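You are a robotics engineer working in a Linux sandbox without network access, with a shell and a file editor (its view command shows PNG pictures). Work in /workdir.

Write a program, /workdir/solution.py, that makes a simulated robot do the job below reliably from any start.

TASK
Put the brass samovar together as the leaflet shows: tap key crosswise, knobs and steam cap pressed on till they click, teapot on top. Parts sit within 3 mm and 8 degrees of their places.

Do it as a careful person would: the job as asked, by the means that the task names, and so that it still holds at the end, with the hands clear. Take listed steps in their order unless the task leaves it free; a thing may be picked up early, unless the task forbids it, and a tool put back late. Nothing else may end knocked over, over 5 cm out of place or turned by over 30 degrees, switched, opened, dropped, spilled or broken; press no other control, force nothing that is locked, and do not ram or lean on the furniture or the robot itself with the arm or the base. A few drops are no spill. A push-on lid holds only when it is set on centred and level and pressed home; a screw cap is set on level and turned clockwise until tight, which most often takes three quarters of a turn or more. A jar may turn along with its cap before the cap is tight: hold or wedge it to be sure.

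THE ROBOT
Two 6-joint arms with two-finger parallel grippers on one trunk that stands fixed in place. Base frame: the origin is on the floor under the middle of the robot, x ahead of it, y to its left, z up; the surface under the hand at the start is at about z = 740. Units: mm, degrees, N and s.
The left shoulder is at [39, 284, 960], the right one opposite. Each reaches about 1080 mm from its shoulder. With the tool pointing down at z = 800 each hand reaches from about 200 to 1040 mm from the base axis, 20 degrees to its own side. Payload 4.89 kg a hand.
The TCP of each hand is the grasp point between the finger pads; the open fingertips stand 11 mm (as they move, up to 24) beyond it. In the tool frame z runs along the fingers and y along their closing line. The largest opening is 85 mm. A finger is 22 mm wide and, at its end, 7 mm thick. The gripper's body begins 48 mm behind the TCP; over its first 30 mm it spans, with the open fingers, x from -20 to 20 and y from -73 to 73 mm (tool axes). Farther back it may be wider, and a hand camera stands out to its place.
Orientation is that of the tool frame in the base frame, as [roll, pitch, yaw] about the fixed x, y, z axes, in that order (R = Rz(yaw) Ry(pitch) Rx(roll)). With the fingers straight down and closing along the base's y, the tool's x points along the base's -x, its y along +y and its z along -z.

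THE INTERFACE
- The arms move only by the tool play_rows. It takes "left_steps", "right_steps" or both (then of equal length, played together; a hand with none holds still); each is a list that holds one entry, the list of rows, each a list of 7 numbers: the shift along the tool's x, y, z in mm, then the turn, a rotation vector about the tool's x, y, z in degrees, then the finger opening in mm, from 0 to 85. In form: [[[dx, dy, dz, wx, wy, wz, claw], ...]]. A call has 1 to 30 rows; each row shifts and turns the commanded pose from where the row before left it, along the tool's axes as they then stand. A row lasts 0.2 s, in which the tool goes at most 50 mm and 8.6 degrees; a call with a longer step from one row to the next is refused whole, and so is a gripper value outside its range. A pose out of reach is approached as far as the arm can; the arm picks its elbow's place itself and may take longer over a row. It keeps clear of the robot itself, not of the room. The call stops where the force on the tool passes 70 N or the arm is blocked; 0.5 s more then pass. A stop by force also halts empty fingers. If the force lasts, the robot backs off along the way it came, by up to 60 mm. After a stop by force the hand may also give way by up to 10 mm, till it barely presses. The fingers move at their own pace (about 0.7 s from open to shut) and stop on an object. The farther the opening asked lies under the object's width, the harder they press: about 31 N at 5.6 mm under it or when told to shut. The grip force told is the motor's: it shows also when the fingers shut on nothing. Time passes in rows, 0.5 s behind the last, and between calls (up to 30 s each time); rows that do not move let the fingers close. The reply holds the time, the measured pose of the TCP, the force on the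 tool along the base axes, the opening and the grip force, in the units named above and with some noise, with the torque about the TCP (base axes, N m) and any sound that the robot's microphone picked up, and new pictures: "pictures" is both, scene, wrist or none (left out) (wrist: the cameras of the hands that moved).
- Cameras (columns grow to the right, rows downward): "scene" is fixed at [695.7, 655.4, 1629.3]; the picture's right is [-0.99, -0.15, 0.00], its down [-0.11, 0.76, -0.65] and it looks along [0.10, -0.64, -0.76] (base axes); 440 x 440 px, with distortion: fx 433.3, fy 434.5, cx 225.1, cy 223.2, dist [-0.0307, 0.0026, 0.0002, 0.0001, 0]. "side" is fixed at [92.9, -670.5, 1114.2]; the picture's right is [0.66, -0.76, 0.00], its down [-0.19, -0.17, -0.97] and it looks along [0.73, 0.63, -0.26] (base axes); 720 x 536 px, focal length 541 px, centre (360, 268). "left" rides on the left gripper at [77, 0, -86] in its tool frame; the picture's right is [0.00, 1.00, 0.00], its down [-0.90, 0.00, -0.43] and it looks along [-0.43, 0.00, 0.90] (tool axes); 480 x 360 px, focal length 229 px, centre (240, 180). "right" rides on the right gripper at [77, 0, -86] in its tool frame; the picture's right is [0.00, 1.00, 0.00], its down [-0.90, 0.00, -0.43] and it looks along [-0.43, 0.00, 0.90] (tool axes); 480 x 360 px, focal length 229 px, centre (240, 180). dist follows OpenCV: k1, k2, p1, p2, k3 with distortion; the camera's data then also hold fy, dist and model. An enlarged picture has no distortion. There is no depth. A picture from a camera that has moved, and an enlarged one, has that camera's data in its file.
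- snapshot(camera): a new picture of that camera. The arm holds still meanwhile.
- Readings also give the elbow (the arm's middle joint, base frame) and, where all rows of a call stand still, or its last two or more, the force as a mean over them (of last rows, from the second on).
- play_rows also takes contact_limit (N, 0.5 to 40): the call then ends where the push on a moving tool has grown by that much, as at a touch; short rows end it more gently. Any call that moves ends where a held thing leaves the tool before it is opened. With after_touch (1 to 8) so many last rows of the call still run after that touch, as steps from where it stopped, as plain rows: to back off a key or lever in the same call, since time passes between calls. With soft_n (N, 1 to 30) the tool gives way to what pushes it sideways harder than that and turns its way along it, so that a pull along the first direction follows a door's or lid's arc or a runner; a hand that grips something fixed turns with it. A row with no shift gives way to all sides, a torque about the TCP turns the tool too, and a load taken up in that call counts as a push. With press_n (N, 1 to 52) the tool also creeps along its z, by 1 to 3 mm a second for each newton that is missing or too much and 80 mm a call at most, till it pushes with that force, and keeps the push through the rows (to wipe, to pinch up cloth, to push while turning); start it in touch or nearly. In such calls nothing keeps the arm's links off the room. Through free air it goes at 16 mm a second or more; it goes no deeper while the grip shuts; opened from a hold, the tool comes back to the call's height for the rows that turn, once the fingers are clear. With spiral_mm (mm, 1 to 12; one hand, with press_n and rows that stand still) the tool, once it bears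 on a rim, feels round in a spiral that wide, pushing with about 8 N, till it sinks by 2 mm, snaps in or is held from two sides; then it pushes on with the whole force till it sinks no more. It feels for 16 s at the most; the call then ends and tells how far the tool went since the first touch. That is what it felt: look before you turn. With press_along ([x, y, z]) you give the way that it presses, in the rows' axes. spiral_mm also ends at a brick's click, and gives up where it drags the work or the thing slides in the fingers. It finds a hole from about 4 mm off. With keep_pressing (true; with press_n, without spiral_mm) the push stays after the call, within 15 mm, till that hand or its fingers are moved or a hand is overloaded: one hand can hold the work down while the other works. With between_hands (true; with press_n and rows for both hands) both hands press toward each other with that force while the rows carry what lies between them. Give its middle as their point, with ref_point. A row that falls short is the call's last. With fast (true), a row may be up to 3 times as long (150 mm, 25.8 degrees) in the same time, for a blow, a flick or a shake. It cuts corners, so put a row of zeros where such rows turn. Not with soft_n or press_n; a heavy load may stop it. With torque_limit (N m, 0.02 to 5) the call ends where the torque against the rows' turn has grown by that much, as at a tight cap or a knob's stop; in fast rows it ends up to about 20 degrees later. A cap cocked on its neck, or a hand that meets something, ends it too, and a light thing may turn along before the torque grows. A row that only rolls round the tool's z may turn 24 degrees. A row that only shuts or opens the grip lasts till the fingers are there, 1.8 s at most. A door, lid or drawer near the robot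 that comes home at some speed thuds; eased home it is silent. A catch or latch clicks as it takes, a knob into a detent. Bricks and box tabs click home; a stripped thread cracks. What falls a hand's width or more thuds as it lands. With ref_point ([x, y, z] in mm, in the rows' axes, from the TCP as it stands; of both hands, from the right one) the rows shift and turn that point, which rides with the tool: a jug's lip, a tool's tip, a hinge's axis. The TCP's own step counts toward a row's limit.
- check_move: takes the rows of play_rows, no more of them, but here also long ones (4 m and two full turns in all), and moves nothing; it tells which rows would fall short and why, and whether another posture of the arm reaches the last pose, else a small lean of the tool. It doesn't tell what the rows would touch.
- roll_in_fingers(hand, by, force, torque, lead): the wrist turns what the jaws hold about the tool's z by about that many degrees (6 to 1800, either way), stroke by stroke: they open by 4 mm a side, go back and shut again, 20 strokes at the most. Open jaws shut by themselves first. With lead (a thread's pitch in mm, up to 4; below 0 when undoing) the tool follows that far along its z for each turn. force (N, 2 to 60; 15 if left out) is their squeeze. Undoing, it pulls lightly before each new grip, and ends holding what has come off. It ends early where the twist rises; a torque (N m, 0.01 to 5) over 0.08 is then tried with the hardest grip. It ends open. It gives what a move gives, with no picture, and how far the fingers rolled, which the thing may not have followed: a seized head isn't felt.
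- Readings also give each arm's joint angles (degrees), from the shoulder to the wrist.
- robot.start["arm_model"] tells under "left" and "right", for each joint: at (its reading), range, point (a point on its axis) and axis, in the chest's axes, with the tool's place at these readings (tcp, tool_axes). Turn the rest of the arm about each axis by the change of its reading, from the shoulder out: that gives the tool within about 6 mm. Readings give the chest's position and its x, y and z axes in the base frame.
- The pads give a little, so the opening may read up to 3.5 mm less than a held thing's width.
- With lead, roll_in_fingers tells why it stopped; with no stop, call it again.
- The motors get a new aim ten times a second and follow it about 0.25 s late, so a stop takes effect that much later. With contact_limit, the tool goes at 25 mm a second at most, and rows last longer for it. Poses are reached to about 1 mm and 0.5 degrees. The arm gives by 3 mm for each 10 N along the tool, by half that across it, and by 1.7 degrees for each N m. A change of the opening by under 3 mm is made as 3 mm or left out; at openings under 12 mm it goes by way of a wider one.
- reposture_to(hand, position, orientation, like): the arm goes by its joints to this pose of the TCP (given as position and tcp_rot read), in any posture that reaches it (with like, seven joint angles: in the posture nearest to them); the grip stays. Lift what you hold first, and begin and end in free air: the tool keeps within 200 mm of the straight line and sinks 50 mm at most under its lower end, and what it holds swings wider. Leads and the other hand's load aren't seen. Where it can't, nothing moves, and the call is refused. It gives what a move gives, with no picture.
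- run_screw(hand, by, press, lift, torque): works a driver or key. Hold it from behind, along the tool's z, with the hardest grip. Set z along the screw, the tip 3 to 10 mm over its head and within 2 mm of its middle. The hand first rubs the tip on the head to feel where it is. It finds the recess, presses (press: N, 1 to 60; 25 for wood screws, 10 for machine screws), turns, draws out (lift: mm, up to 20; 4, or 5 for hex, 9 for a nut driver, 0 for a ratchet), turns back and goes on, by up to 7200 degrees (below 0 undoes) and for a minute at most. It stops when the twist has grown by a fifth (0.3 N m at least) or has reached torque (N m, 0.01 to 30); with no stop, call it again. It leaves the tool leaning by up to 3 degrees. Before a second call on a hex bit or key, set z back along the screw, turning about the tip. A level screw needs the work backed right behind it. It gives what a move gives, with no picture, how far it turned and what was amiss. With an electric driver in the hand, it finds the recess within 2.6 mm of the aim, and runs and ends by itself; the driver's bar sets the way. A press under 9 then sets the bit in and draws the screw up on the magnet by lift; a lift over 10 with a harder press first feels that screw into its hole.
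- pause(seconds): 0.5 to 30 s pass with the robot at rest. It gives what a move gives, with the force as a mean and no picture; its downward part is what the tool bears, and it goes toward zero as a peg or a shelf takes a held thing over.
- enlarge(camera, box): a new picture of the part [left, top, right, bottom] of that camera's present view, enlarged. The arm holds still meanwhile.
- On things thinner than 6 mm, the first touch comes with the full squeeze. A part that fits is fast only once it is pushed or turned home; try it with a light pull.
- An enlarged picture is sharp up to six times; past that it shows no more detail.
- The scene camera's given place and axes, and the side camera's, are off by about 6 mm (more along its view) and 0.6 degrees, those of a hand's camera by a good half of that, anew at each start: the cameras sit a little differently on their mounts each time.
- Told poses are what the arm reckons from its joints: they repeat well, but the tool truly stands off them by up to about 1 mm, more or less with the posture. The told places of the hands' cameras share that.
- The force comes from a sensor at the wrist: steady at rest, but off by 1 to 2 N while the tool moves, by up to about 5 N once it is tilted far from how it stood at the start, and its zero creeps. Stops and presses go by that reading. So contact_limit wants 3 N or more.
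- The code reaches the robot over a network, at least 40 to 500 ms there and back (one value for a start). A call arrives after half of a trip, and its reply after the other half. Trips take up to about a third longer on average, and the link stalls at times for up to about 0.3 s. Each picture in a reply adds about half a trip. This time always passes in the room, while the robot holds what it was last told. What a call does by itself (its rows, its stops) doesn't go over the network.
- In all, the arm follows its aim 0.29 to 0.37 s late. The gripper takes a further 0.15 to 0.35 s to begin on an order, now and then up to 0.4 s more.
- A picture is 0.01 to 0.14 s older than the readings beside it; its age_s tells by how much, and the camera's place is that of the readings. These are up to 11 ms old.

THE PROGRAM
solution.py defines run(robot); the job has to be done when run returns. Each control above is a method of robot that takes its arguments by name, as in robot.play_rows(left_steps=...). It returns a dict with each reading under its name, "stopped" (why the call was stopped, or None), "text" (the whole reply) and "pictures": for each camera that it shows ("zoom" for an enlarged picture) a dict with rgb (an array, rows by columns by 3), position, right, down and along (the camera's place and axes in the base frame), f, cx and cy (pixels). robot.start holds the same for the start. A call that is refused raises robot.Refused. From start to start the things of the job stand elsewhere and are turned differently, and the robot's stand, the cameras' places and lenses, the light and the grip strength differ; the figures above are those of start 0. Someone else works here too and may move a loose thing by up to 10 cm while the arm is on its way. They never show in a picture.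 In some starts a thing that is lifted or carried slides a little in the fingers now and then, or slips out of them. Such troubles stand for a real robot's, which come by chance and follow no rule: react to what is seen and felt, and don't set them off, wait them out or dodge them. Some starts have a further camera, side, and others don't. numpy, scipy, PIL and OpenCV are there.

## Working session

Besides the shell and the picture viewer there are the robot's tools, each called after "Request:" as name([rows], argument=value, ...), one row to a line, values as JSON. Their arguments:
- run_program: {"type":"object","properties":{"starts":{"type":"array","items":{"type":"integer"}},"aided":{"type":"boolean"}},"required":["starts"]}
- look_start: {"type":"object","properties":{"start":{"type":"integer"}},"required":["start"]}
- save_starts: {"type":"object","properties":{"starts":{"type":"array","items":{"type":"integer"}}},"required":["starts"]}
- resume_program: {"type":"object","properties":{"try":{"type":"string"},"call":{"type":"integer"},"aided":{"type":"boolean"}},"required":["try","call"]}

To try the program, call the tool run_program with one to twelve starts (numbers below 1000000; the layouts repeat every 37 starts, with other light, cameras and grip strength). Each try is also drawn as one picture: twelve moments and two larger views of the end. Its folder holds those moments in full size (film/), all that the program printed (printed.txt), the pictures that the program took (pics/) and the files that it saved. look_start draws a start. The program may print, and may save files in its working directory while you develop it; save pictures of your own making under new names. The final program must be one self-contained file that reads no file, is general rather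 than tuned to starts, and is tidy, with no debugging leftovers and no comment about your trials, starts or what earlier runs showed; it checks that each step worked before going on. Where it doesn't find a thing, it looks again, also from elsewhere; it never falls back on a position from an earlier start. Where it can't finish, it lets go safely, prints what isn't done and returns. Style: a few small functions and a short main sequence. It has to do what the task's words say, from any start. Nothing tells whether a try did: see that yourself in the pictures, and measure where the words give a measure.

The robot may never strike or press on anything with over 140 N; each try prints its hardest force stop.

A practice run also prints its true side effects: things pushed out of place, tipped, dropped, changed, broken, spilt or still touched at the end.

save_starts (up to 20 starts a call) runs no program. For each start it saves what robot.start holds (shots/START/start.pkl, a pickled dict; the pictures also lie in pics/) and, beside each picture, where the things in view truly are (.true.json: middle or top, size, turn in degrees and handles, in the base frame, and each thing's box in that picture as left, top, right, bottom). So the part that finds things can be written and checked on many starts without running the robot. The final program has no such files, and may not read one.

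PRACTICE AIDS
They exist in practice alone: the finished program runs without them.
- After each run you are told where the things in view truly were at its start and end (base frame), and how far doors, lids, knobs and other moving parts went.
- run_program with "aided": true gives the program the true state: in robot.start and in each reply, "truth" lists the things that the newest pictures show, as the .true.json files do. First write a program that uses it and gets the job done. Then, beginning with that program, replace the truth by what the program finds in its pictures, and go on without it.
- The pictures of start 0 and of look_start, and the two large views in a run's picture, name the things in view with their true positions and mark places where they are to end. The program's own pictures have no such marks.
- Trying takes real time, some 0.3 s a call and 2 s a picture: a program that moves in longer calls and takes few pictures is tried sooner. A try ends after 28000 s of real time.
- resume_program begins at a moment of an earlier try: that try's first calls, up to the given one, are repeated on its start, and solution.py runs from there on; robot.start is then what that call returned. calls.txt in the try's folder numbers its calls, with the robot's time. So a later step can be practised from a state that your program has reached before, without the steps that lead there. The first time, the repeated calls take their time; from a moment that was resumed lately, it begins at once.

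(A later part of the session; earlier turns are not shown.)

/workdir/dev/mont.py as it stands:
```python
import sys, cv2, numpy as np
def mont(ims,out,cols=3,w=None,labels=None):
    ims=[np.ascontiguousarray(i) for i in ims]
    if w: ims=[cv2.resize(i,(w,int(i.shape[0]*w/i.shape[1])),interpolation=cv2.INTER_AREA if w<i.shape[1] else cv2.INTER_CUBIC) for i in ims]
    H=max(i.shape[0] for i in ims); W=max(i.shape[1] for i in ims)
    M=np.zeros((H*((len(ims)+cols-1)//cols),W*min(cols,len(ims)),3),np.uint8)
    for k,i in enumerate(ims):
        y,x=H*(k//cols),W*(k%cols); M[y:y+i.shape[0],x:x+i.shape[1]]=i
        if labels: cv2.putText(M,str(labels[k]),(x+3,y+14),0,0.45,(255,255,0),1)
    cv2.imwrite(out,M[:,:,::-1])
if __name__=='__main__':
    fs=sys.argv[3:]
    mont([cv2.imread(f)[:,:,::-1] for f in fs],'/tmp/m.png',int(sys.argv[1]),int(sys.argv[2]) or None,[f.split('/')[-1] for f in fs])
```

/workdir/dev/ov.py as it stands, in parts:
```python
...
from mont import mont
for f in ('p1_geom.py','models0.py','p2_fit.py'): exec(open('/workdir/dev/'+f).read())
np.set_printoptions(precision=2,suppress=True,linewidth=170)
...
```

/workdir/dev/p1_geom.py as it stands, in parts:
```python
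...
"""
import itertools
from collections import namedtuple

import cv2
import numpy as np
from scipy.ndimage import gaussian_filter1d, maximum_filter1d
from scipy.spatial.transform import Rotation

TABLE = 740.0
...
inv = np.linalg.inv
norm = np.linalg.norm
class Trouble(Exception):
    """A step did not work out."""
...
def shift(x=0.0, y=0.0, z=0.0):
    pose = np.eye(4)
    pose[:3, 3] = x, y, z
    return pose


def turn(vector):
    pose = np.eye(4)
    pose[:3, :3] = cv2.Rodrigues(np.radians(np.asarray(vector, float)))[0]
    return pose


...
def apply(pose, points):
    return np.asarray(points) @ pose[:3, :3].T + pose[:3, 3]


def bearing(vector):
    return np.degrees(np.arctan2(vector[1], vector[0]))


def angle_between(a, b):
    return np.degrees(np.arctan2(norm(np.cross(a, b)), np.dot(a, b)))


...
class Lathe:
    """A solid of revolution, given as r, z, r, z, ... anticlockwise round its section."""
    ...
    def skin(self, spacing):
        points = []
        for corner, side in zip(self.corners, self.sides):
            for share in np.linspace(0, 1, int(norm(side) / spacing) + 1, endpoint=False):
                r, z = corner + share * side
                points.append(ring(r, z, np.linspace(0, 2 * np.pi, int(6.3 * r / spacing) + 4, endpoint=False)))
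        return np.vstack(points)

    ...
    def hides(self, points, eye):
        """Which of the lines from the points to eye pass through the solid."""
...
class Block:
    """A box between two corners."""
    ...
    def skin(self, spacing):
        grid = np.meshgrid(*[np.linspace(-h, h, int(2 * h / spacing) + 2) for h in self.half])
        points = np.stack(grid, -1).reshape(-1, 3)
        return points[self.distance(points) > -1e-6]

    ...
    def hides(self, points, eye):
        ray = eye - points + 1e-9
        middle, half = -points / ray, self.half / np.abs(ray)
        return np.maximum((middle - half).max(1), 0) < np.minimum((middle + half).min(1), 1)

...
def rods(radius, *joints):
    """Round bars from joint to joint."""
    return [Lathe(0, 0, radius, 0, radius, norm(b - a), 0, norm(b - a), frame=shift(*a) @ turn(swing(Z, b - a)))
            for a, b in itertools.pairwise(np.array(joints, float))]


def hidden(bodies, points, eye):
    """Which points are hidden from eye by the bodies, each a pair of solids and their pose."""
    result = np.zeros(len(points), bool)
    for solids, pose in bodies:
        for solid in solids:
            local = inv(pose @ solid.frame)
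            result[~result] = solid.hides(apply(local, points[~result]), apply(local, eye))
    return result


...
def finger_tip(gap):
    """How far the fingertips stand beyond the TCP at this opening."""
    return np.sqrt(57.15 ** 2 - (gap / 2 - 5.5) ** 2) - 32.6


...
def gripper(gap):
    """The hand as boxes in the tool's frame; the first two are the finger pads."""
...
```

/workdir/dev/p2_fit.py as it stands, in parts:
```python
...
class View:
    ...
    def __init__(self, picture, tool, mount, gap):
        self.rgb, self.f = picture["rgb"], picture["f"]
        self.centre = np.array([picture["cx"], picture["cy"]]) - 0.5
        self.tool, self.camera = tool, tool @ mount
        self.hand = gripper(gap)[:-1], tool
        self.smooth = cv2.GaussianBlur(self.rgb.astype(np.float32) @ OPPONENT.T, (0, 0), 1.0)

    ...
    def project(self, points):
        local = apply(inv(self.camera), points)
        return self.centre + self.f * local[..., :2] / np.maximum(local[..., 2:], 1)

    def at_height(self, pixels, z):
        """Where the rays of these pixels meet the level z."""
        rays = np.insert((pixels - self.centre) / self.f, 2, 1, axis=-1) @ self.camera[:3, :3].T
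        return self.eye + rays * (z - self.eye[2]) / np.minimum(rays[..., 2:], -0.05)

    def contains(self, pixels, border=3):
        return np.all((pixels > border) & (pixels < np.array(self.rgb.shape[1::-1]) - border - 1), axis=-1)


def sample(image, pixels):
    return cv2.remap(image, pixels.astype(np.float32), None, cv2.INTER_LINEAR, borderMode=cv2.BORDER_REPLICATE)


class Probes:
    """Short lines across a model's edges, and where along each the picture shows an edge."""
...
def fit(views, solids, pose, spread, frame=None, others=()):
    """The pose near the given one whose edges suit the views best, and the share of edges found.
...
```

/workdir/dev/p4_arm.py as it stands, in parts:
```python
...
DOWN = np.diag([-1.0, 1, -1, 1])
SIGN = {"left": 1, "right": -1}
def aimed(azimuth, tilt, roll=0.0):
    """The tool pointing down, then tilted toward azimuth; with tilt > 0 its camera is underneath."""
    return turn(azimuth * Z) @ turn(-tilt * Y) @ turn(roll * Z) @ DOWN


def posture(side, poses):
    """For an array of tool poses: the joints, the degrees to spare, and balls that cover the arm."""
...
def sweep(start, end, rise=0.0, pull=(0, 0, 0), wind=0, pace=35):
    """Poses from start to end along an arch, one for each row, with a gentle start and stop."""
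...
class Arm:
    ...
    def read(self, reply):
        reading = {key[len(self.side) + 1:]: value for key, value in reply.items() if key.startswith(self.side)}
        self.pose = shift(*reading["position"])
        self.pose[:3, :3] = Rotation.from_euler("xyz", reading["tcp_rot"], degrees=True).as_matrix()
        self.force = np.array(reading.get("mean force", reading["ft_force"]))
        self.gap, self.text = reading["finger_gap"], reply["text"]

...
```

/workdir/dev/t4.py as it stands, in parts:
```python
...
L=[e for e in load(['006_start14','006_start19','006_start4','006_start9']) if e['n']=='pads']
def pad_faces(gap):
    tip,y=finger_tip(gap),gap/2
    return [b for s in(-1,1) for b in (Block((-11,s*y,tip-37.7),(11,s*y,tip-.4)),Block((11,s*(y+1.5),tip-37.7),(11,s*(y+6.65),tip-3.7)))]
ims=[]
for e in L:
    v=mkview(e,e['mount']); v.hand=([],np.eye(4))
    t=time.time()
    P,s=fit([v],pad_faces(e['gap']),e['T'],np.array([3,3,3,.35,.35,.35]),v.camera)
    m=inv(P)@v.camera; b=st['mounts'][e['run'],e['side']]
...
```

View /tmp/m.png

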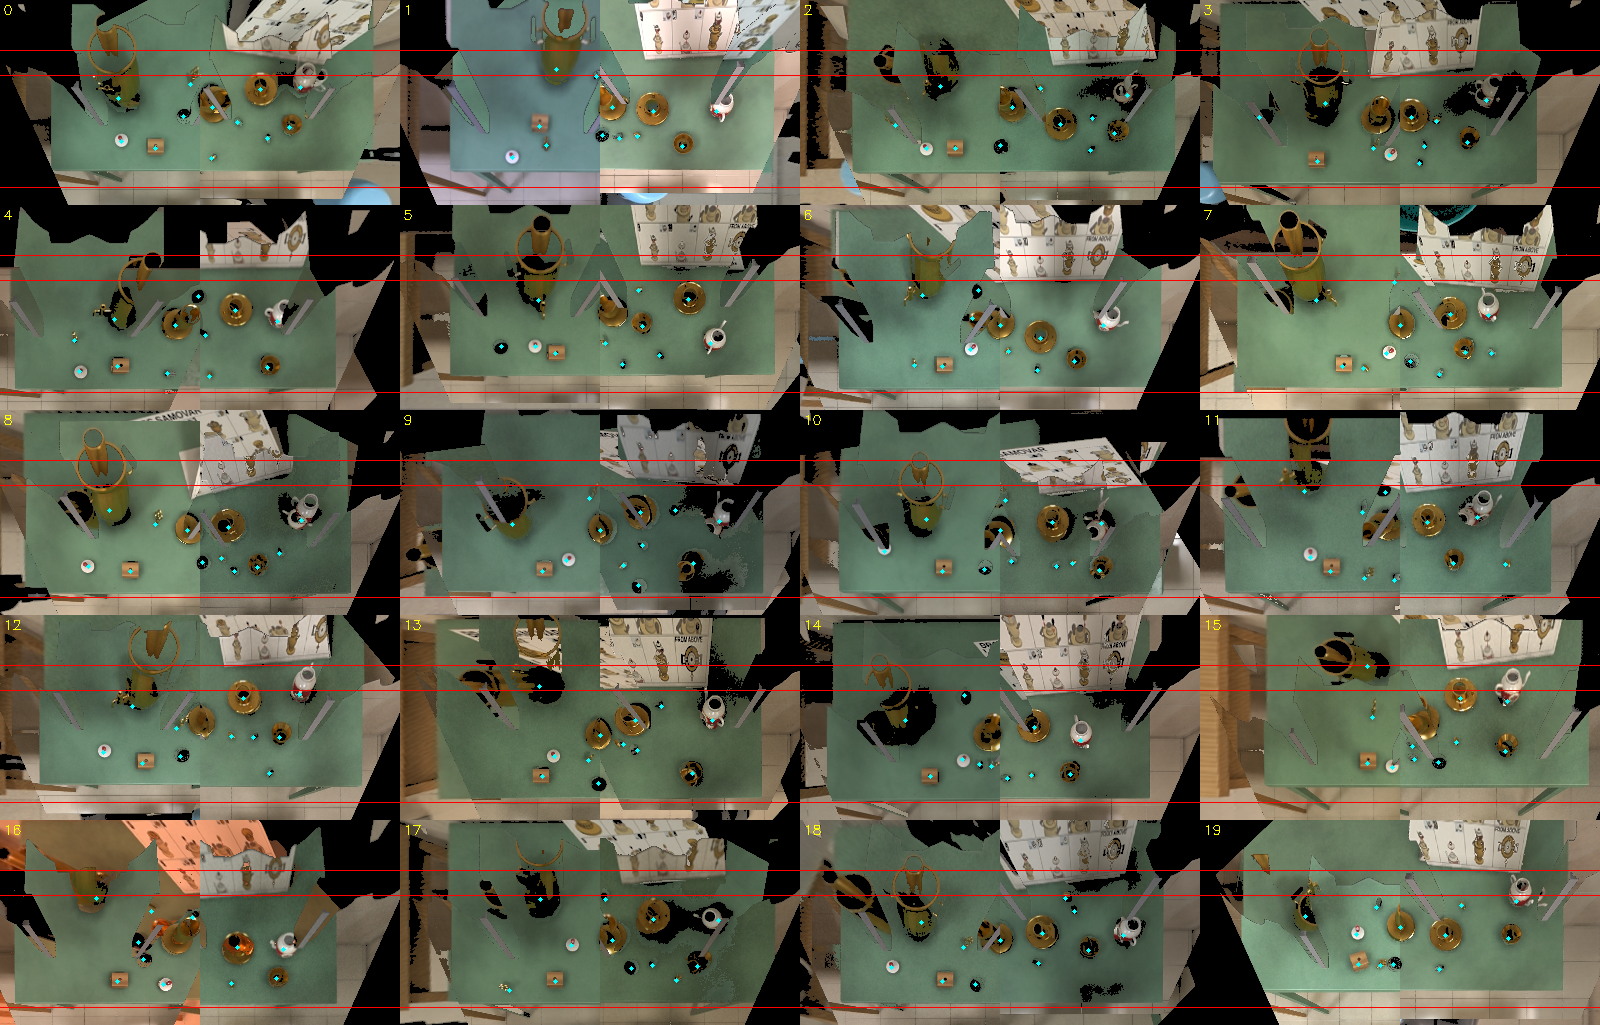

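```bash
cd /workdir/dev && python - <<'E'
s=open('p1_geom.py').read()
s=s.replace("from collections import namedtuple\n","")
s=s.replace('''def bearing(vector):
    return np.degrees(np.arctan2(vector[1], vector[0]))


''','')
s+='''

def pad_faces(gap):
    """The faces of the finger pads that a hand's own camera sees."""
    tip, y = finger_tip(gap), gap / 2
    return [face for s in (-1, 1) for face in (Block((-11, s * y, tip - 37.7), (11, s * y, tip - 0.4)),
                                               Block((11, s * (y + 1.5), tip - 37.7), (11, s * (y + 6.65), tip - 3.7)))]
'''
open('p1_geom.py','w').write(s)
E
cat > p1_parts.py <<'E'


# ---------------------------------------------------------------- the samovar's parts

ROUND = 36


class Part:
    """A thing on the table.

    It looks the same in `mates` turns about its axis and can rest with that axis at any of `tilts`.
    `hold` is the height and width at which it is gripped. Its place is `seat` in the frame of
    `base`, and it sinks by `entry` on its way there."""

    def __init__(self, name, solids, mates=1, tilts=(0,), hold=(0, 0), base=None, seat=None, entry=0, clicks=False):
        self.name, self.solids, self.mates, self.tilts = name, solids, mates, tilts
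        self.base, self.seat, self.entry, self.clicks = base, seat, entry, clicks
        self.height, self.width = hold
        self.coarse = skin(solids, 7)
        self.box = Block(self.coarse.min(0), self.coarse.max(0))
        self.skin = skin(solids, min(self.box.half.max() / 15, 2.5))
        self.pose, self.mounted = None, False

    def resting(self, tilt, yaw):
        """Its pose at rest on the table, with its middle over the base frame's origin."""
        pose = turn(yaw * Z) @ turn(tilt * X) @ inv(self.box.frame)
        return shift(z=TABLE - apply(pose, self.skin)[:, 2].min()) @ pose

    def middle(self, pose):
        return (pose @ self.box.frame)[:3, 3]


def samovar():
    """The stand and the key block, which stay where they are, then the parts in the leaflet's order."""
    def pin(x, y, r):
        return Lathe(0, 10, r, 10, r, 18.5, r - 0.9, 20.2, 0, 20.2, frame=shift(x, y))

    def bow(x, z):
        return Lathe(3.8, 0, 5, -2.1, 7.2, -2.1, 8.5, 0, 7.2, 2.1, 5, 2.1, 3.8, 0, frame=shift(x, 0, z) @ turn(90 * X))

    def handle(s):
        stays = [rods(2.8, (s * 61, y, 99), (s * 78, y, 99), (s * 86.5, y, 107)) for y in (-20, 20)]
        return itertools.chain(rods(7, (s * 88.2, -26, 111), (s * 88.2, 26, 111)), *stays)

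    stand = Part("stand", [Lathe(0, 0, 55.5, 0, 58, 3, 58, 11, 28.5, 20, 28, 23, 36, 30, 36, 55, 32, 55, 31.3, 54,
                                 31.3, 41, 0, 41)], ROUND)
    block = Part("key block", [Block((-30, -25, 0), (30, 25, 26))], 2)
    grate = Part("grate", [Lathe(0, 0, 29, 0, 29, 3.5, 6, 3.5, 6, 28.5, 5, 30, 0, 30)], ROUND,
                 hold=(20, 12), base=stand, seat=shift(z=41), entry=14)
    urn = Part("urn", [Lathe(19, 0, 29, 0, 29, 10, 37, 11, 39, 19, 52.3, 28.3, 61.4, 45, 65, 63, 65.6, 82, 61.7, 110,
                             59.4, 120, 64, 129, 64, 130, 58, 130, 58, 40, 22.4, 30, 22.4, 167, 21, 168, 19.2, 168, 19, 0),
                       Lathe(0, 28, 5, 28.5, 9.6, 32.5, 9.6, 59.3, 6.2, 59.3, 5.4, 58, 5.4, 40, 0, 40, frame=shift(0, -90.3)),
                       *rods(4.5, (0, -63, 47), (0, -81, 47)), *handle(1), *handle(-1),
                       *rods(4.2, (0, -99, 46.5), (0, -113, 45), (0, -117, 39), (0, -119, 26))],
               hold=(153, 44.8), base=stand, seat=shift(z=44.5), entry=27)
    key = Part("tap key", [Lathe(0, 0, 4, 0, 4.9, 2.5, 4.9, 19, 8.5, 19, 8.5, 23, 2.7, 24.5, 2.7, 38, 0, 38),
                           bow(-9, 35.5), bow(9, 35.5), bow(0, 46.6)], 2, (0, 100),
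               hold=(35.5, 35), base=urn, seat=shift(0, -90.3, 40.3), entry=19)
    lid = Part("lid", [Lathe(53, 0, 55, 0, 56, 1, 56, 5, 64, 5, 64, 10, 28.4, 10, 28.4, 27.3, 23.8, 27.3, 23.8, 6, 53, 6,
                             53, 0), pin(-48, 0, 2.8), pin(48, 0, 2.8), pin(0, 48, 4.2)],
               hold=(22, 56.8), base=urn, seat=shift(z=125), entry=38)
    knobs = [Part(name, [Lathe(0, 10, 3, 10, 3, 1, 4.3, 0, 7.4, 0, 7.4, 11, 10.9, 16, 10.9, 26, 5.8, 31, 0, 31)],
                  ROUND, (0, 90), hold=(21, 21.8), base=lid, seat=shift(x, 0, 10), entry=10, clicks=True)
             for name, x in (("left knob", 48), ("right knob", -48))]
    cap = Part("steam cap", [Lathe(0, 10, 4.7, 10, 4.7, 1, 5.9, 0, 8.45, 0, 8.45, 18, 4, 22, 1.8, 26, 0, 26)],
               ROUND, (0, 90), hold=(12, 16.9), base=lid, seat=shift(0, 48, 10), entry=10, clicks=True)
    crown = Part("crown", [Lathe(25, 0, 27.8, 0, 27.8, 18.8, 37.1, 32.2, 37.1, 32.8, 34.5, 32.8, 25.1, 17.8, 15.9, 17.8,
                                 15.9, 16, 23.6, 16, 23.6, 1.2, 25, 0)], ROUND,
                 hold=(32, 74), base=urn, seat=shift(z=152.3), entry=16)
    teapot = Part("teapot", [Lathe(0, 0, 21, 0, 22, 4, 30, 14, 36, 24, 38.5, 35, 36.8, 46, 30, 56, 23.5, 60, 24, 66,
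                                   19.9, 66, 19.9, 8, 0, 8),
                             *rods(3.6, (36, 0, 26), (47, 0, 32), (51.5, 0, 48), (54, 0, 55.5), (61.4, 0, 62)),
                             *rods(3.6, (-35, 0, 50), (-49, 0, 54), (-57, 0, 52), (-60.5, 0, 43), (-55.5, 0, 35), (-37, 0, 26))],
                  hold=(35, 77), base=crown, seat=shift(z=17.8), entry=15)
    teapot_lid = Part("teapot lid", [Lathe(0, 0, 17, 0, 18.7, 1.6, 18.7, 6.5, 25, 6.5, 25, 8.8, 7.7, 16.5, 8, 26.8, 4, 31,
                                           0, 31)], ROUND, hold=(22, 16), base=teapot, seat=shift(z=59.5), entry=7)
    return [stand, block, grate, urn, key, lid, *knobs, cap, crown, teapot, teapot_lid]
E
python - <<'E'
s=open('/workdir/dev/p1_geom.py').read()
s=s.replace('''def hidden(bodies''','''def skin(solids, spacing):
    """Points on the surfaces of the solids."""
    return np.vstack([apply(solid.frame, solid.skin(spacing)) for solid in solids])


def hidden(bodies''')
open('/workdir/dev/p1_geom.py','w').write(s)
E
cat /workdir/runs/006_start4/printed.txt | head -40; head -c 1500 /workdir/runs/006_start4/calls.txt
```

```text
left grate 6
left urn 6
left key 6
left teapot_lid 6
left knob 6
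left block 6
left stand 6
right lid 6
right crown 6
right teapot 6
right knob 6
right cap 6
right stand 6
1 1.9 s play_rows
2 4.6 s play_rows
3 5.9 s play_rows
4 6.0 s enlarge
5 7.9 s play_rows
6 8.0 s enlarge
7 9.7 s play_rows
8 9.8 s enlarge
9 12.1 s play_rows
10 17.5 s play_rows
11 17.5 s enlarge
12 20.1 s play_rows
13 20.2 s enlarge
14 27.1 s play_rows
15 28.8 s play_rows
16 28.9 s enlarge
17 32.3 s play_rows
18 32.3 s enlarge
19 35.2 s play_rows
20 35.2 s enlarge
21 37.8 s play_rows
22 37.9 s enlarge
23 42.3 s play_rows
24 42.4 s enlarge
25 49.2 s play_rows
26 52.7 s play_rows
27 52.8 s enlarge
28 54.9 s play_rows
29 55.0 s enlarge
30 61.9 s play_rows
31 64.5 s play_rows
32 64.6 s enlarge
33 71.4 s play_rows
34 71.5 s enlarge
35 75.7 s play_rows
36 75.8 s enlarge
37 78.8 s play_rows
38 78.8 s enlarge
39 81.8 s play_rows
40 81.9 s enlarge
41 85.3 s play_rows
42 85.3 s enlarge
43 87.9 s play_rows
44 88.0 s enlarge
45 90.4 s play_rows
46 90.4 s enlarge
47 92.8 s play_rows
48 92.9 s enlarge
49 98.1 s play_rows
50 98.2 s enlarge
51 105.1 s play_rows
52 108.0 s play_rows
53 108.0 s enlarge
54 110.6 s play_rows
55 110.8 s enlarge
56 114.0 s play_rows
57 114.0 s enlarge
58 120.9 s play_rows
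59 121.0 s enlarge
60 125.0 s play_rows
61 125.0 s enlarge
62 130.5 s play_rows
63 130.5 s enlarge
64 137.5 s play_rows
65 140.6 s play_rows
66 140.7 s enlarge
67 144.1 s play_rows
68 144.1 s enlarge
69 147.9 s play_rows
70 148.0 s enlarge
71 154.9 s play_rows
72 158.5 s play_rows
73 158.6 s enlarge
74 165.5 s play_rows
75 167.2 s play_rows
76 167.2 s enlarge
77 170.7 s play_rows
78 170.7 s enlar
```

```bash
cd /workdir/dev && python - <<'E'
s=open('p2_fit.py').read()
s=s.replace('''        self.hand = gripper(gap)[:-1], tool
''','''        self.hand = gripper(gap)[:-1], tool
''')
open('p2_fit.py','w').write(s)
E
cat > p3_find.py <<'E'


# ---------------------------------------------------------------- finding parts by their silhouettes

def chroma(rgb):
    logs = np.log(cv2.GaussianBlur(rgb.astype(np.float32), (0, 0), 0.9) + 8)
    return logs[..., 1:2] - logs[..., ::2]


def table_colour(rgb):
    colours = chroma(rgb)
    return np.median(colours[(colours[..., 0] > 0.08) & (colours[..., 1] < 0.45)], 0)


def square(size):
    return np.ones((size, size), np.uint8)


class Masks:
    """Half-size masks of a view: what is not bare table, and what the hand hides."""

    def __init__(self, view, green):
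        self.view = view
        off = (chroma(view.rgb) - green)[::2, ::2]
        light = view.smooth[::2, ::2, 0]
        dark = light < 0.45 * cv2.medianBlur(light.astype(np.uint8), 41)
        self.filled = (off[..., 0] < -0.5 * green[0]) | (np.abs(off[..., 1]) > 0.2) | dark & (off[..., 0] < -0.3 * green[0])
        self.pixels = 2.0 * np.moveaxis(np.indices(light.shape)[::-1], 0, -1)
        hand = hidden([view.hand], view.at_height(self.pixels, TABLE).reshape(-1, 3), view.eye)
        self.hand = cv2.dilate(hand.reshape(light.shape).astype(np.uint8), square(5)) > 0

    def silhouette(self, part, pose):
        pixels = self.view.project(apply(pose, part.skin))
        columns, rows = np.rint(pixels[self.view.contains(pixels, 0)] / 2).astype(int).T
        mask = np.zeros(self.filled.shape, np.uint8)
        mask[rows, columns] = 1
        return cv2.morphologyEx(mask, cv2.MORPH_CLOSE, square(4 | 1))

    def explained(self, parts):
        return cv2.dilate(sum((self.silhouette(part, part.pose) for part in parts), 0 * self.hand.astype(np.uint8)), square(5)) > 0

    def lacks(self, part):
        """Whether bare table shows where the part should be."""
        mask = (cv2.erode(self.silhouette(part, part.pose), square(3)) > 0) & ~self.hand
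        return mask.sum() > 12 and self.filled[mask].mean() < 0.6

    def blob(self, known, tried):
        """The place and radius of the most distinct blob on the table that nothing explains, or None."""
        ground = self.view.at_height(self.pixels, TABLE + 10)
        scale = norm(ground - self.view.eye, axis=2) * 2 / self.view.f
        unexplained = (self.filled & ~self.hand & ~self.explained(known)).astype(np.float32)
        allowed = (np.abs(ground[..., 0] - 870) < 350) & (np.abs(ground[..., 1]) < 680)
        for point, radius in tried:
            allowed &= norm(ground - point, axis=2) > radius
        best, found = 0.3, None
        for size in 2, 3, 5, 8, 12, 18, 27:
            inner, outer = (cv2.blur(unexplained, (2 * k + 1,) * 2) for k in (size, 2 * size))
            contrast = (inner - outer) * 4 / 3 * (allowed & (np.abs(size * scale - 63) < 57))
            if contrast.max() > best:
                at = np.unravel_index(contrast.argmax(), contrast.shape)
                best, found = contrast[at], (ground[at], size * scale[at])
        return found

    def match(self, part, pose, evidence):
        """Slide the part's silhouette over the evidence. Returns the best contrast and the pose there."""
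        inside = self.silhouette(part, pose)
        rim = cv2.dilate(inside, square(9)) - inside
        if self.view.contains(self.view.project(apply(pose, part.coarse))).mean() < 0.8 or inside.sum() < 150:
            return 0, pose
        kernel = (inside / inside.sum() - rim / max(rim.sum(), 1)).astype(np.float32)
        contrast = cv2.matchTemplate(np.pad(evidence, 36, constant_values=0.5), kernel, cv2.TM_CCORR)
        _, best, _, at = cv2.minMaxLoc(contrast)
        middle = part.middle(pose)
        moved = self.view.at_height(self.view.project(middle) + 2 * (np.array(at) - 36), middle[2])
        return best, shift(*moved - middle) @ pose


def settle(view, part, pose, others):
    """Fit a part that rests on the table. The lid's turn shows in its pins alone."""
    spread = np.array([2, 2, 0.7, 0, 0, 4])
    pose, support = fit([view], part.solids, pose, spread, shift(*part.middle(pose)), others)
    if part.name == "lid":
        def pin_support(turned):
            lines = Probes(view, part.solids[1:], turned, [(part.solids[:1], turned)])
            return lines.match(np.zeros(len(lines.points)), 1.2 * lines.scale)[1].mean()
        pose = max((pose @ turn(yaw * Z) for yaw in range(0, 360, 4)), key=pin_support)
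        pose, support = fit([view], part.solids, pose, spread / 2, None, others)
    return pose, support


def identify(masks, point, missing, known):
    """Which of the missing parts shows at the point, and its pose, or None."""
    view = masks.view
    evidence = np.where(masks.hand | masks.explained(known), 0.5, masks.filled).astype(np.float32)
    guesses = []
    for part, tilt in [(part, tilt) for part in missing for tilt in part.tilts]:
        poses = [part.resting(tilt, yaw - 90) for yaw in range(0, 360 if tilt else 360 // part.mates, 15)]
        place = view.at_height(view.project(point), part.middle(poses[0])[2])
        matches = [masks.match(part, shift(*place[:2]) @ pose, evidence) for pose in poses]
        guesses += [(*masks.match(part, pose, evidence), part) for _, pose in sorted(matches, key=lambda m: -m[0])[:3]]
    results = []
    for contrast, pose, part in sorted(guesses, key=lambda g: -g[0])[:6]:
        if contrast > 0.5:
            with suppress(Trouble):
                pose, support = settle(view, part, pose, bodies(known))
                results.append((support * masks.match(part, pose, evidence)[0], part, pose))
    score, part, pose = max(results, key=lambda r: r[0], default=(0, None, None))
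    return (part, pose) if score > 0.3 else None


def bodies(parts):
    return [(part.solids, part.pose) for part in parts]
E
cat > p5_plan.py <<'E'


# ---------------------------------------------------------------- the room, grasps and paths

HOVER = 55


class Room:
    """What is known of the table: the parts, how far its top goes and where the leaflet leans."""

    def __init__(self):
        self.parts = samovar()
        self.leaflet = np.array([[1500.0, 0, TABLE]])
        self.spots = np.zeros((0, 3))

    def known(self, but=None):
        return [part for part in self.parts if part.pose is not None and part is not but]

    def missing(self):
        return [part for part in self.parts if part.pose is None]

    def cloud(self, but=None, fine=False):
        return np.vstack([self.leaflet, *(apply(part.pose, part.skin if fine else part.coarse) for part in self.known(but))])

    def chart(self, survey):
        """Map the table from the survey's masks. What covers its far side is taken as a leaning board."""
        grid = np.stack(np.meshgrid(np.arange(480, 1300, 5), np.arange(-800, 801, 5), TABLE), -1)[:, :, 0]
        bare, covered, under = np.zeros((3, *grid.shape[:2]), bool)
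        for masks in survey:
            pixels, explained = masks.view.project(grid), masks.explained(self.known())
            for chart, mask in (bare, ~masks.filled), (covered, masks.filled & ~explained), (under, explained):
                chart |= masks.view.contains(pixels) & (sample(np.float32(mask & ~masks.hand), pixels / 2) > 0.9)
        board = covered & ~bare & (grid[..., 0] > 880) & (bare.sum(1, keepdims=True) > 40)
        board = cv2.morphologyEx(board.astype(np.uint8), cv2.MORPH_OPEN, square(9))
        for contour in cv2.findContours(board, cv2.RETR_EXTERNAL, cv2.CHAIN_APPROX_SIMPLE)[0]:
            cv2.fillConvexPoly(board, cv2.convexHull(contour), 1)
        heights = 11.0 * np.cumsum(board, 1)
        self.leaflet = np.vstack([self.leaflet, (grid + heights[..., None] * Z)[(board > 0) & (heights < 290)]])
        top = cv2.morphologyEx(np.uint8(bare | under), cv2.MORPH_CLOSE, square(5))
        self.spots = grid[::4, ::4][cv2.distanceTransform(top, cv2.DIST_L2, 3)[::4, ::4] > 14]

    def free_spots(self, part):
        """Places where the part can be put down: its own, and some in easy reach."""
        radius = norm(part.box.half[:2]) if len(part.tilts) == 1 else norm(part.box.half)
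        room = cKDTree(self.cloud(part)[:, :2]).query(self.spots[:, :2])[0] - radius
        wishes = [part.middle(part.pose)[:2], *((x, y) for x in (700, 790) for y in (-280, -100, 100, 280))]
        costs = [norm(self.spots[:, :2] - wish, axis=1) - 2 * np.minimum(room, 80) + 1e4 * (room < 12) for wish in wishes]
        return [self.spots[k] for k in dict.fromkeys(map(np.argmin, costs)) if room[k] > 12]


def distance(boxes, tool, cloud):
    """The least distance from the cloud to the boxes, which ride on the tool."""
    near = apply(inv(tool), cloud[norm(cloud - tool[:3, 3], axis=1) < 260])
    return min(box.distance(apply(inv(box.frame), near)).min(initial=99) for box in boxes)


def headroom(side, tools, boxes):
    """For an array of tool poses: how far the boxes on the tool, and the arm, stay above the table."""
    heights = tools[..., 2, :] @ np.insert(skin(boxes, 999), 3, 1, axis=1).T
    balls = posture(side, tools)[2]
    return np.minimum(heights.min(-1), (balls[..., 2] - 65 + np.maximum(460 - balls[..., 0], 0) * 3).min(-1)) - TABLE


def clearance(side, tool, boxes, cloud):
    arm = norm(posture(side, tool)[2][:, None] - cloud[::9], axis=2).min() - 70
    return min(distance(boxes, tool, cloud), arm)


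def route(arm, target, cloud, load=()):
    """A path to the target that the arm can follow without touching anything, or None."""
    boxes = [*gripper(max(arm.gap, arm.opening)), *load]

    def room(tool):
        return min(clearance(arm.side, tool, boxes, cloud), headroom(arm.side, tool, boxes))

    ends = [(tool[:3, 3], room(tool) - 3) for tool in (arm.aim, target)]
    back = np.array([60, SIGN[arm.side] * 420, 0]) - (ends[0][0] + ends[1][0]) * (0.5, 0.5, 0)
    for margin, rise, pull, wind in itertools.product((25, 10), (0, 40, 90, 150, 230), (0, 60, 140, 240), (0, 360, -360)):
        path = sweep(arm.aim, target, rise, pull * back / norm(back), wind)
        joints, spare, _ = posture(arm.side, np.array([arm.aim, *path]))
        if spare[1:].min() > min(spare[0] - 1, 0) and np.abs(np.diff(joints, axis=0)).max() < 30 and all(
                room(tool) > min(margin, *(end + norm(tool[:3, 3] - at) / 4 for at, end in ends)) for tool in path):
            return path
    return None


class Grasps:
    """The tool's poses, in the part's frame, in which it can hold the part.

    The first index tells the way of holding; the second runs over the part's equal turns."""
    TOUCHES = (12, 0), (8, 0), (5, 0), (6, 5), (6, -5), (3.5, 0), (3.5, 7), (3.5, -7)

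    def __init__(self, part):
        self.part, self.opening = part, min(part.width + 14, 85)
        self.boxes = gripper(part.width + 4), gripper(self.opening)
        leans = range(-100, 101, 10) if len(part.tilts) > 1 else range(-60, 61, 10)
        turns = [90] if part.mates == 2 else range(0, 360 // part.mates, 10)
        mates = np.array([turn(360 / part.mates * k * Z) for k in range(part.mates)])
        ways = list(itertools.product(leans, turns, self.TOUCHES))
        self.tools = np.array([mates @ shift(z=part.height) @ aimed(yaw, lean) @ shift(x, 0, depth - finger_tip(part.width))
                               for lean, yaw, (depth, x) in ways])
        self.costs = np.array([12 / depth + abs(x) / 7 + abs(lean) / 60 for lean, _, (depth, x) in ways])

    @cache
    def fits(self, way):
        return min(distance(boxes, self.tools[way, 0], self.part.skin) for boxes in self.boxes) > 1.8


class Access:
    """The cost, for each hand, of each grasp of a part at one pose. Collisions are checked on demand."""

    def __init__(self, grasps, pose, cloud):
        self.grasps, self.pose = grasps, pose
        self.cloud = cloud[norm(cloud - pose[:3, 3], axis=1) < 450]
        self.tools = pose @ grasps.tools
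        self.costs = np.array([self.strain(side) for side in SIGN])
        self.checked = np.zeros(self.costs.shape, bool)

    def strain(self, side):
        spare = np.minimum(*(posture(side, shift(z=z) @ self.tools)[1] for z in (0, HOVER + 5)))
        height = headroom(side, self.tools, self.grasps.boxes[0] + self.grasps.boxes[1])
        cost = 20 / (np.maximum(spare, 0) + 3) + 3 / np.maximum(height, 1) + 15 * np.abs(self.tools[..., 2, 1])
        return np.where((spare > 2) & (height > 1.5), cost, np.inf)

    def check(self, hand, way):
        """Check the cheapest turn of this grasp. Returns that turn if it had passed before, else None."""
        mate = self.costs[hand, way].argmin()
        if self.checked[hand, way, mate]:
            return mate
        room = min(clearance(list(SIGN)[hand], self.tools[way, mate], boxes, self.cloud) for boxes in self.grasps.boxes)
        self.costs[hand, way, mate] += 10 / room if room > 2.2 else np.inf
        self.checked[hand, way, mate] = True
        return None


def joint_costs(start, end):
    return start.grasps.costs + start.costs.min(-1) + end.costs.min(-1)


def shared_grasp(start, end):
    """The cheapest grasp that suits both poses: its cost, the hand, and the tool's pose at each."""
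    while np.isfinite((costs := joint_costs(start, end)).min()):
        hand, way = np.unravel_index(costs.argmin(), costs.shape)
        if not start.grasps.fits(way):
            start.grasps.costs[way] = np.inf
        elif (last := end.check(hand, way)) is not None and (first := start.check(hand, way)) is not None:
            return costs.min(), list(SIGN)[hand], start.tools[way, first], end.tools[way, last]
    return np.inf, None, None, None


def plan(room, part):
    """The part's next move: to its seat, or to the table for a better grasp.

    Returns the hand, the part's pose at the end, the grasp and whether that is the seat."""
    grasps, cloud = Grasps(part), room.cloud(part, fine=True)
    start, seat = Access(grasps, part.pose, cloud), Access(grasps, part.base.pose @ part.seat, cloud)
    best, end = shared_grasp(start, seat), seat
    if best[0] > 16:
        rests = [Access(grasps, shift(*spot[:2]) @ part.resting(tilt, yaw), cloud) for spot in room.free_spots(part)
                 for tilt in part.tilts for yaw in range(0, 360 if tilt else 360 // part.mates, 30)]
        cheapest = best[0] - 4
        for rest in sorted(rests, key=lambda r: joint_costs(start, r).min() + joint_costs(r, seat).min())[:12]:
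            first = shared_grasp(start, rest)
            cost = first[0] + shared_grasp(rest, seat)[0]
            if cost < cheapest:
                cheapest, best, end = cost, first, rest
    _, side, pick, put = best
    if side is None:
        raise Trouble(f"no hand can bring the {part.name} to its place")
    grasp = inv(end.pose) @ put
    part.pose = pick @ inv(grasp)
    return side, end.pose, grasp, end is seat
E
python - <<'E'
s=open('/workdir/dev/p1_geom.py').read()
s=s.replace("import itertools\n","import itertools\nfrom contextlib import suppress\nfrom functools import cache\n").replace("from scipy.spatial.transform","from scipy.spatial import cKDTree\nfrom scipy.spatial.transform")
open('/workdir/dev/p1_geom.py','w').write(s)
E
cat > lib.py <<'E'
import sys,pickle,time,json,glob; sys.path.insert(0,'/workdir/dev')
from mont import mont
for f in ('p1_geom.py','p1_parts.py','p2_fit.py','p3_find.py','p4_arm.py','p5_plan.py'): exec(compile(open('/workdir/dev/'+f).read(),f,'exec'))
np.set_printoptions(precision=2,suppress=True,linewidth=170)
NAMES={'fire grate':'grate','samovar urn':'urn','tap key':'tap key','samovar lid':'lid','samovar crown':'crown','small teapot':'teapot','small teapot lid':'teapot lid','lid knob':'knob','steam cap':'steam cap','key block':'key block','samovar stand':'stand'}
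def truth_pose(t,part):
    n=NAMES[t['name']]; c=t['centre']
    if t['tilt']<45:
        yaw=-90 if n=='stand' else t['yaw']+180*(n=='teapot')
        return shift(c[0],c[1],t['foot_top_z'][0])@turn(yaw*Z)@shift(0,29*(n=='urn'))
    return shift(*c[:2])@part.resting(part.tilts[1],t['yaw']+90+180*(n=='knob'))
def things(s):
    T={}
    for f in glob.glob(f'/workdir/shots/{s}/pics/*.true.json'):
        for t in json.load(open(f))['things']:
            if t['name'] in NAMES: T[t['name']+str(t['centre'])]=t
    return list(T.values())
def draw(view,solids,pose,others=(),s=1,im=None):
    im=cv2.resize(view.rgb,None,fx=s,fy=s,interpolation=cv2.INTER_CUBIC) if im is None else im
    try: P=Probes(view,solids,pose,others)
    except Trouble: return im
    o,w=P.match(np.zeros(len(P.pixels)),1.5)
    for p,k in zip(P.pixels,w):
        cv2.circle(im,tuple(np.rint(((p+.5)*s-.5)*8).astype(int)),6,(0,255,255) if k>.3 else (255,0,255),-1,cv2.LINE_AA,3)
    return im
E
cat > tplan.py <<'E'
from lib import *
class FakeArm:
    def __init__(s,side): s.side=side; s.aim=s.home=shift(480,SIGN[side]*450,1120)@DOWN; s.gap=s.opening=85
def describe(side,T):
    z=T[:3,2]; q,sp,_=posture(side,T)
    return 'az%4.0f tilt%3.0f q6%5.0f sp%3.0f'%(np.degrees(np.arctan2(z[1],z[0])),angle_between(z,-Z),q[5],sp)
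def layout(s):
    room=Room(); P={p.name:p for p in room.parts}
    for t in things(s):
        n=NAMES[t['name']]
        p=P[n] if n!='knob' else P['left knob'] if P['left knob'].pose is None else P['right knob']
        p.pose=truth_pose(t,p)
    if P['stand'].pose is None: P['stand'].pose=shift(870,0,740)@turn(-90*Z)
    a,b=P['left knob'],P['right knob']
    if a.pose is not None and b.pose is not None and a.pose[1,3]<b.pose[1,3]: a.pose,b.pose=b.pose,a.pose
    room.spots=np.array([(x,y,740.) for x in range(680,1000,20) for y in range(-480,481,20)])
    return room
def trial(room,verbose=True):
    arms={k:FakeArm(k) for k in SIGN}; bad=0
    for p in room.parts[2:]:
        if p.pose is None: p.pose=p.base.pose@p.seat; continue
        for leg in range(3):
            t=time.time()
            try: side,goal,g,final=plan(room,p)
            except Trouble as e: print('   FAIL',e,p.pose[:3,3],p.pose[:3,2],p.base.pose[:3,3]); bad+=1; break
            t1=time.time()-t; a=arms[side]; arms[[k for k in SIGN if k!=side][0]].aim=arms[[k for k in SIGN if k!=side][0]].home
            up=shift(z=HOVER); a.gap=85
            r1=route(a,up@p.pose@g,room.cloud()); a.aim=up@p.pose@g; a.gap=a.opening=p.width
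            load=[Block(-p.box.half,p.box.half,inv(g)@p.box.frame)]
            r2=route(a,shift(z=p.entry+18)@goal@g,room.cloud(p),load); a.aim=up@goal@g; a.opening=85
            c=apply(inv(g),[0,0,p.height])
            if verbose or r1 is None or r2 is None: print('  %-10s %-5s %s d%4.1f e%3.0f | %s | %s | %s %s  %.1fs %.1fs'%(p.name,side,'seat' if final else 'REST',finger_tip(p.width)-c[2],c[0],describe(side,p.pose@g),describe(side,goal@g),r1 if r1 is None else len(r1),r2 if r2 is None else len(r2),t1,time.time()-t-t1),flush=True)
            p.pose=goal
            if final: break
        p.pose=p.base.pose@p.seat
if __name__=='__main__':
    for s in map(int,sys.argv[1:]):
        room=layout(s); print(s,room.parts[0].pose[:2,3]); trial(room)
E
time python tplan.py 0 1
```

```text
0 [870. -50.]
  grate      right seat d 8.0 e -0 | az  17 tilt 10 q6    7 sp 37 | az  30 tilt 10 q6  -15 sp 44 | 21 6  62.6s 0.3s
  urn        left  seat d12.0 e  0 | az -87 tilt 30 q6  -98 sp 43 | az  10 tilt 30 q6   33 sp 38 | 15 16  1.0s 0.3s
   FAIL no hand can bring the tap key to its place [961.  39. 740.] [0. 0. 1.] [870.  -50.  784.5]
  lid        right seat d 8.0 e  0 | az  90 tilt 10 q6  -90 sp 26 | az -20 tilt 10 q6   37 sp 29 | 18 21  9.6s 0.8s
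  left knob  right REST d 6.0 e -5 | az  52 tilt 10 q6  -44 sp 53 | az -60 tilt 10 q6   73 sp 54 | 15 18  108.4s 0.4s
  left knob  right seat d 6.0 e -5 | az 120 tilt 60 q6   33 sp 31 | az  70 tilt 30 q6  -62 sp 48 | 12 29  41.6s 0.6s
  right knob right seat d 3.5 e -0 | az-176 tilt 30 q6   -2 sp 43 | az -50 tilt 60 q6   76 sp 14 | 14 18  28.1s 1.0s
   FAIL no hand can bring the steam cap to its place [677.62 -53.74 748.45] [-0.73  0.68  0.  ] [870.  -50.  909.5]
  crown      right seat d12.0 e -0 | az -42 tilt 20 q6   39 sp 58 | az  50 tilt 20 q6  -36 sp 44 | 17 18  12.9s 0.7s
  teapot     right seat d12.0 e  0 | az  80 tilt 20 q6  -93 sp 34 | az -40 tilt 20 q6   59 sp 25 | 14 21  2.4s 0.9s
  teapot lid right seat d 3.5 e  7 | az  47 tilt 20 q6   -8 sp 10 | az  20 tilt 20 q6   -4 sp 37 | 16 18  1.6s 0.8s
1 [870. -50.]
  grate      right seat d 8.0 e -0 | az  69 tilt 10 q6  -50 sp 52 | az  30 tilt 10 q6  -15 sp 44 | 18 8  86.9s 0.2s
  urn        left  REST d12.0 e -0 | az -20 tilt 30 q6  -13 sp 42 | az -80 tilt 30 q6 -107 sp 46 | 18 11  7.9s 0.1s
  urn        left  seat d12.0 e  0 | az  70 tilt 30 q6   59 sp 47 | az -50 tilt 30 q6  -29 sp 46 | 23 19  2.0s 0.3s
  tap key    left  seat d 3.5 e -7 | az -92 tilt 30 q6   81 sp 45 | az  -0 tilt 70 q6   13 sp 42 | 24 21  0.2s 0.8s
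  lid        right seat d 8.0 e -0 | az  35 tilt 10 q6  -31 sp 51 | az  40 tilt 10 q6  -25 sp 34 | 16 19  25.9s 0.7s
Still running in the background as job /tmp/bash_jobs.1000/023c3dcc2013 (pid 2092).
```

```bash
kill -- -$(cat /tmp/bash_jobs.1000/023c3dcc2013/pid); cd /workdir/dev && python - <<'E'
s=open('p5_plan.py').read()
old=s[s.index("def distance(boxes"):s.index("def route(")]
new='''class Shape:
    """Boxes that ride on the tool."""

    def __init__(self, boxes):
        self.corners = skin(boxes, 999)
        self.frames = inv([box.frame for box in boxes])[:, :3]
        self.halves = np.array([box.half for box in boxes])[..., None]

    def distance(self, tool, cloud, enough):
        """The least distance from the cloud to the boxes, up to enough."""
        local = inv(tool)[:3, :3] @ cloud.T + inv(tool)[:3, 3:]
        low, high = self.corners.min(0)[:, None] - enough, self.corners.max(0)[:, None] + enough
        near = local[:, np.all((local > low) & (local < high), axis=0)]
        over = np.maximum(np.abs(self.frames[..., :3] @ near + self.frames[..., 3:]) - self.halves, 0)
        return np.sqrt(np.sum(over ** 2, 1).min(initial=enough ** 2))

    def headroom(self, tools, balls):
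        """For an array of tool poses: how far the boxes and the arm's balls stay above the table."""
        boxes = (tools[..., 2, :3] @ self.corners.T).min(-1) + tools[..., 2, 3]
        return np.minimum(boxes, (balls[..., 2] - 65 + np.maximum(460 - balls[..., 0], 0) * 3).min(-1)) - TABLE

    def clearance(self, side, tool, cloud, enough):
        balls = posture(side, tool)[2]
        return min(self.distance(tool, cloud, enough), cdist(balls, cloud[::9]).min() - 70, self.headroom(tool, balls))


'''
s=s.replace(old,new)
s=s.replace('''    boxes = [*gripper(max(arm.gap, arm.opening)), *load]

    def room(tool):
        return min(clearance(arm.side, tool, boxes, cloud), headroom(arm.side, tool, boxes))
''','''    shape = Shape([*gripper(max(arm.gap, arm.opening)), *load])

    def room(tool):
        return shape.clearance(arm.side, tool, cloud, 30)
''')
s=s.replace("self.boxes = gripper(part.width + 4), gripper(self.opening)","self.shape = Shape(gripper(part.width + 4)[:8] + gripper(self.opening))")
s=s.replace("return min(distance(boxes, self.tools[way, 0], self.part.skin) for boxes in self.boxes) > 1.8","return self.shape.distance(self.tools[way, 0], self.part.skin, 2) > 1.6")
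old=s[s.index("class Access"):s.index("def plan(")]
new='''class Access:
    """The cost, for each hand, of each grasp of a part at one pose. Collisions are checked on demand."""

    def __init__(self, grasps, pose, cloud):
        self.grasps, self.pose, self.cloud = grasps, pose, cloud
        self.tools = pose @ grasps.tools
        self.costs = np.array([self.strain(side) for side in SIGN])

    def strain(self, side):
        cost = np.full(self.tools.shape[:2], np.inf)
        level = (np.abs(self.tools[..., 2, 1]) < 0.4) & (self.tools[..., 2, 2] < 0.1)
        tools = self.tools[level]
        _, spare, balls = posture(side, tools)
        spare = np.minimum(spare, posture(side, shift(z=HOVER + 5) @ tools)[1])
        height = self.grasps.shape.headroom(tools, balls)
        effort = 20 / (np.maximum(spare, 0) + 3) + 3 / np.maximum(height, 1) + 15 * np.abs(tools[:, 2, 1])
        cost[level] = np.where((spare > 2) & (height > 1.5), effort, np.inf)
        return cost

    def tool(self, hand, way):
        """The tool's pose for the cheapest turn of this grasp, or None if it has to be struck off."""
        mate = self.costs[hand, way].argmin()
        tool = self.tools[way, mate]
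        if self.grasps.shape.distance(tool, self.cloud, 3) < 2.4:
            self.costs[:, way, mate] = np.inf
        elif cdist(posture(list(SIGN)[hand], tool)[2], self.cloud[::9]).min() < 75:
            self.costs[hand, way, mate] = np.inf
        else:
            return tool
        return None


def joint_costs(start, end):
    return start.grasps.costs + start.costs.min(-1) + end.costs.min(-1)


def shared_grasp(start, end):
    """The cheapest grasp that suits both poses: its cost, the hand, and the tool's pose at each."""
    while np.isfinite((costs := joint_costs(start, end)).min()):
        hand, way = np.unravel_index(costs.argmin(), costs.shape)
        if not start.grasps.fits(way):
            start.grasps.costs[way] = np.inf
        elif (put := end.tool(hand, way)) is not None and (pick := start.tool(hand, way)) is not None:
            return costs.min(), list(SIGN)[hand], pick, put
    return np.inf, None, None, None


'''
s=s.replace(old,new)
open('p5_plan.py','w').write(s)
s=open('p1_geom.py').read()
s=s.replace("from scipy.spatial import cKDTree\n","from scipy.spatial import cKDTree\nfrom scipy.spatial.distance import cdist\n")
open('p1_geom.py','w').write(s)
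E
cat > t7.py <<'E'
from tplan import *
room=layout(0)
for p in room.parts[2:8]: p.pose=p.base.pose@p.seat
for p in room.parts[8],room.parts[7]:
    if p.name!='steam cap': room.parts[8].pose=None
    g=Grasps(p); cloud=room.cloud(p,True); print(len(cloud))
    ways=list(itertools.product(range(-100,101,10),g.TOUCHES))
    for label,pose in (('seat',p.base.pose@p.seat),('lying',shift(700,-450)@p.resting(90,-60))):
        t=time.time(); A=Access(g,pose,cloud); print(label,time.time()-t)
        for lean in range(-100,101,10):
            row=[]
            for tc in g.TOUCHES:
                w=ways.index((lean,tc)); ok=0
                for h in (0,1):
                    while g.fits(w) and np.isfinite(A.costs[h,w].min()):
                        if A.tool(h,w) is not None: ok+=1; break
                row.append(ok if g.fits(w) else '-')
            if any(r in(1,2) for r in row): print(lean,*row)
        print(time.time()-t)
E
OMP_NUM_THREADS=1 python t7.py
```

```text
64004
seat 0.023508548736572266
-30 0 0 0 0 0 0 2 0
-20 0 0 1 1 0 1 1 0
20 0 0 1 0 1 1 0 1
30 0 0 0 0 0 0 0 2
7.726443290710449
lying 0.004296541213989258
-100 0 0 1 1 0 1 1 1
-90 0 0 1 1 1 1 1 1
-80 0 0 1 0 1 1 1 1
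-70 0 0 0 0 0 1 0 1
-60 0 0 0 0 0 0 0 1
-50 0 0 0 0 0 0 0 1
-40 0 0 0 0 0 0 0 1
20 0 0 0 0 0 0 1 0
30 0 0 0 0 0 0 1 0
40 0 0 0 0 0 0 1 0
50 0 0 0 0 0 0 1 0
60 0 0 0 0 0 0 1 0
70 0 0 0 0 0 1 1 0
80 0 0 1 1 0 1 1 1
90 0 0 1 1 1 1 1 1
100 0 0 1 0 1 1 1 1
0.035683631896972656
61456
seat 0.018610477447509766
-80 1 1 1 1 1 1 1 1
-70 1 2 2 2 2 2 2 2
-60 1 2 2 2 2 2 2 2
-50 1 2 2 1 2 2 1 2
-40 1 1 2 2 2 2 2 2
-30 1 2 2 2 2 2 2 2
-20 2 2 2 2 2 2 2 2
-10 1 1 0 0 1 0 0 1
10 1 1 0 1 0 0 1 0
20 2 2 2 2 2 2 2 2
30 1 2 2 2 2 2 2 2
40 1 1 2 2 2 2 2 2
50 1 2 2 2 1 2 2 1
60 1 2 2 2 2 2 2 2
70 1 2 2 2 2 2 2 2
80 1 1 1 1 1 1 1 1
90 1 1 1 1 1 1 1 1
2.719709873199463
lying 0.003786802291870117
-100 0 0 1 1 1 1 1 1
-90 0 1 1 1 1 1 1 1
-80 0 0 1 1 1 1 1 1
-70 0 0 1 0 1 1 1 1
-60 0 0 0 0 1 1 0 1
-50 0 0 0 0 1 0 0 1
-40 0 0 0 0 1 0 0 1
20 0 0 0 1 0 0 1 0
30 0 0 0 1 0 0 1 0
40 0 0 0 1 0 0 1 0
50 0 0 0 1 0 0 1 0
60 0 0 0 1 0 1 1 0
70 0 0 1 1 0 1 1 1
80 0 0 1 1 1 1 1 1
90 0 1 1 1 1 1 1 1
100 0 0 1 1 1 1 1 1
0.04573822021484375
```

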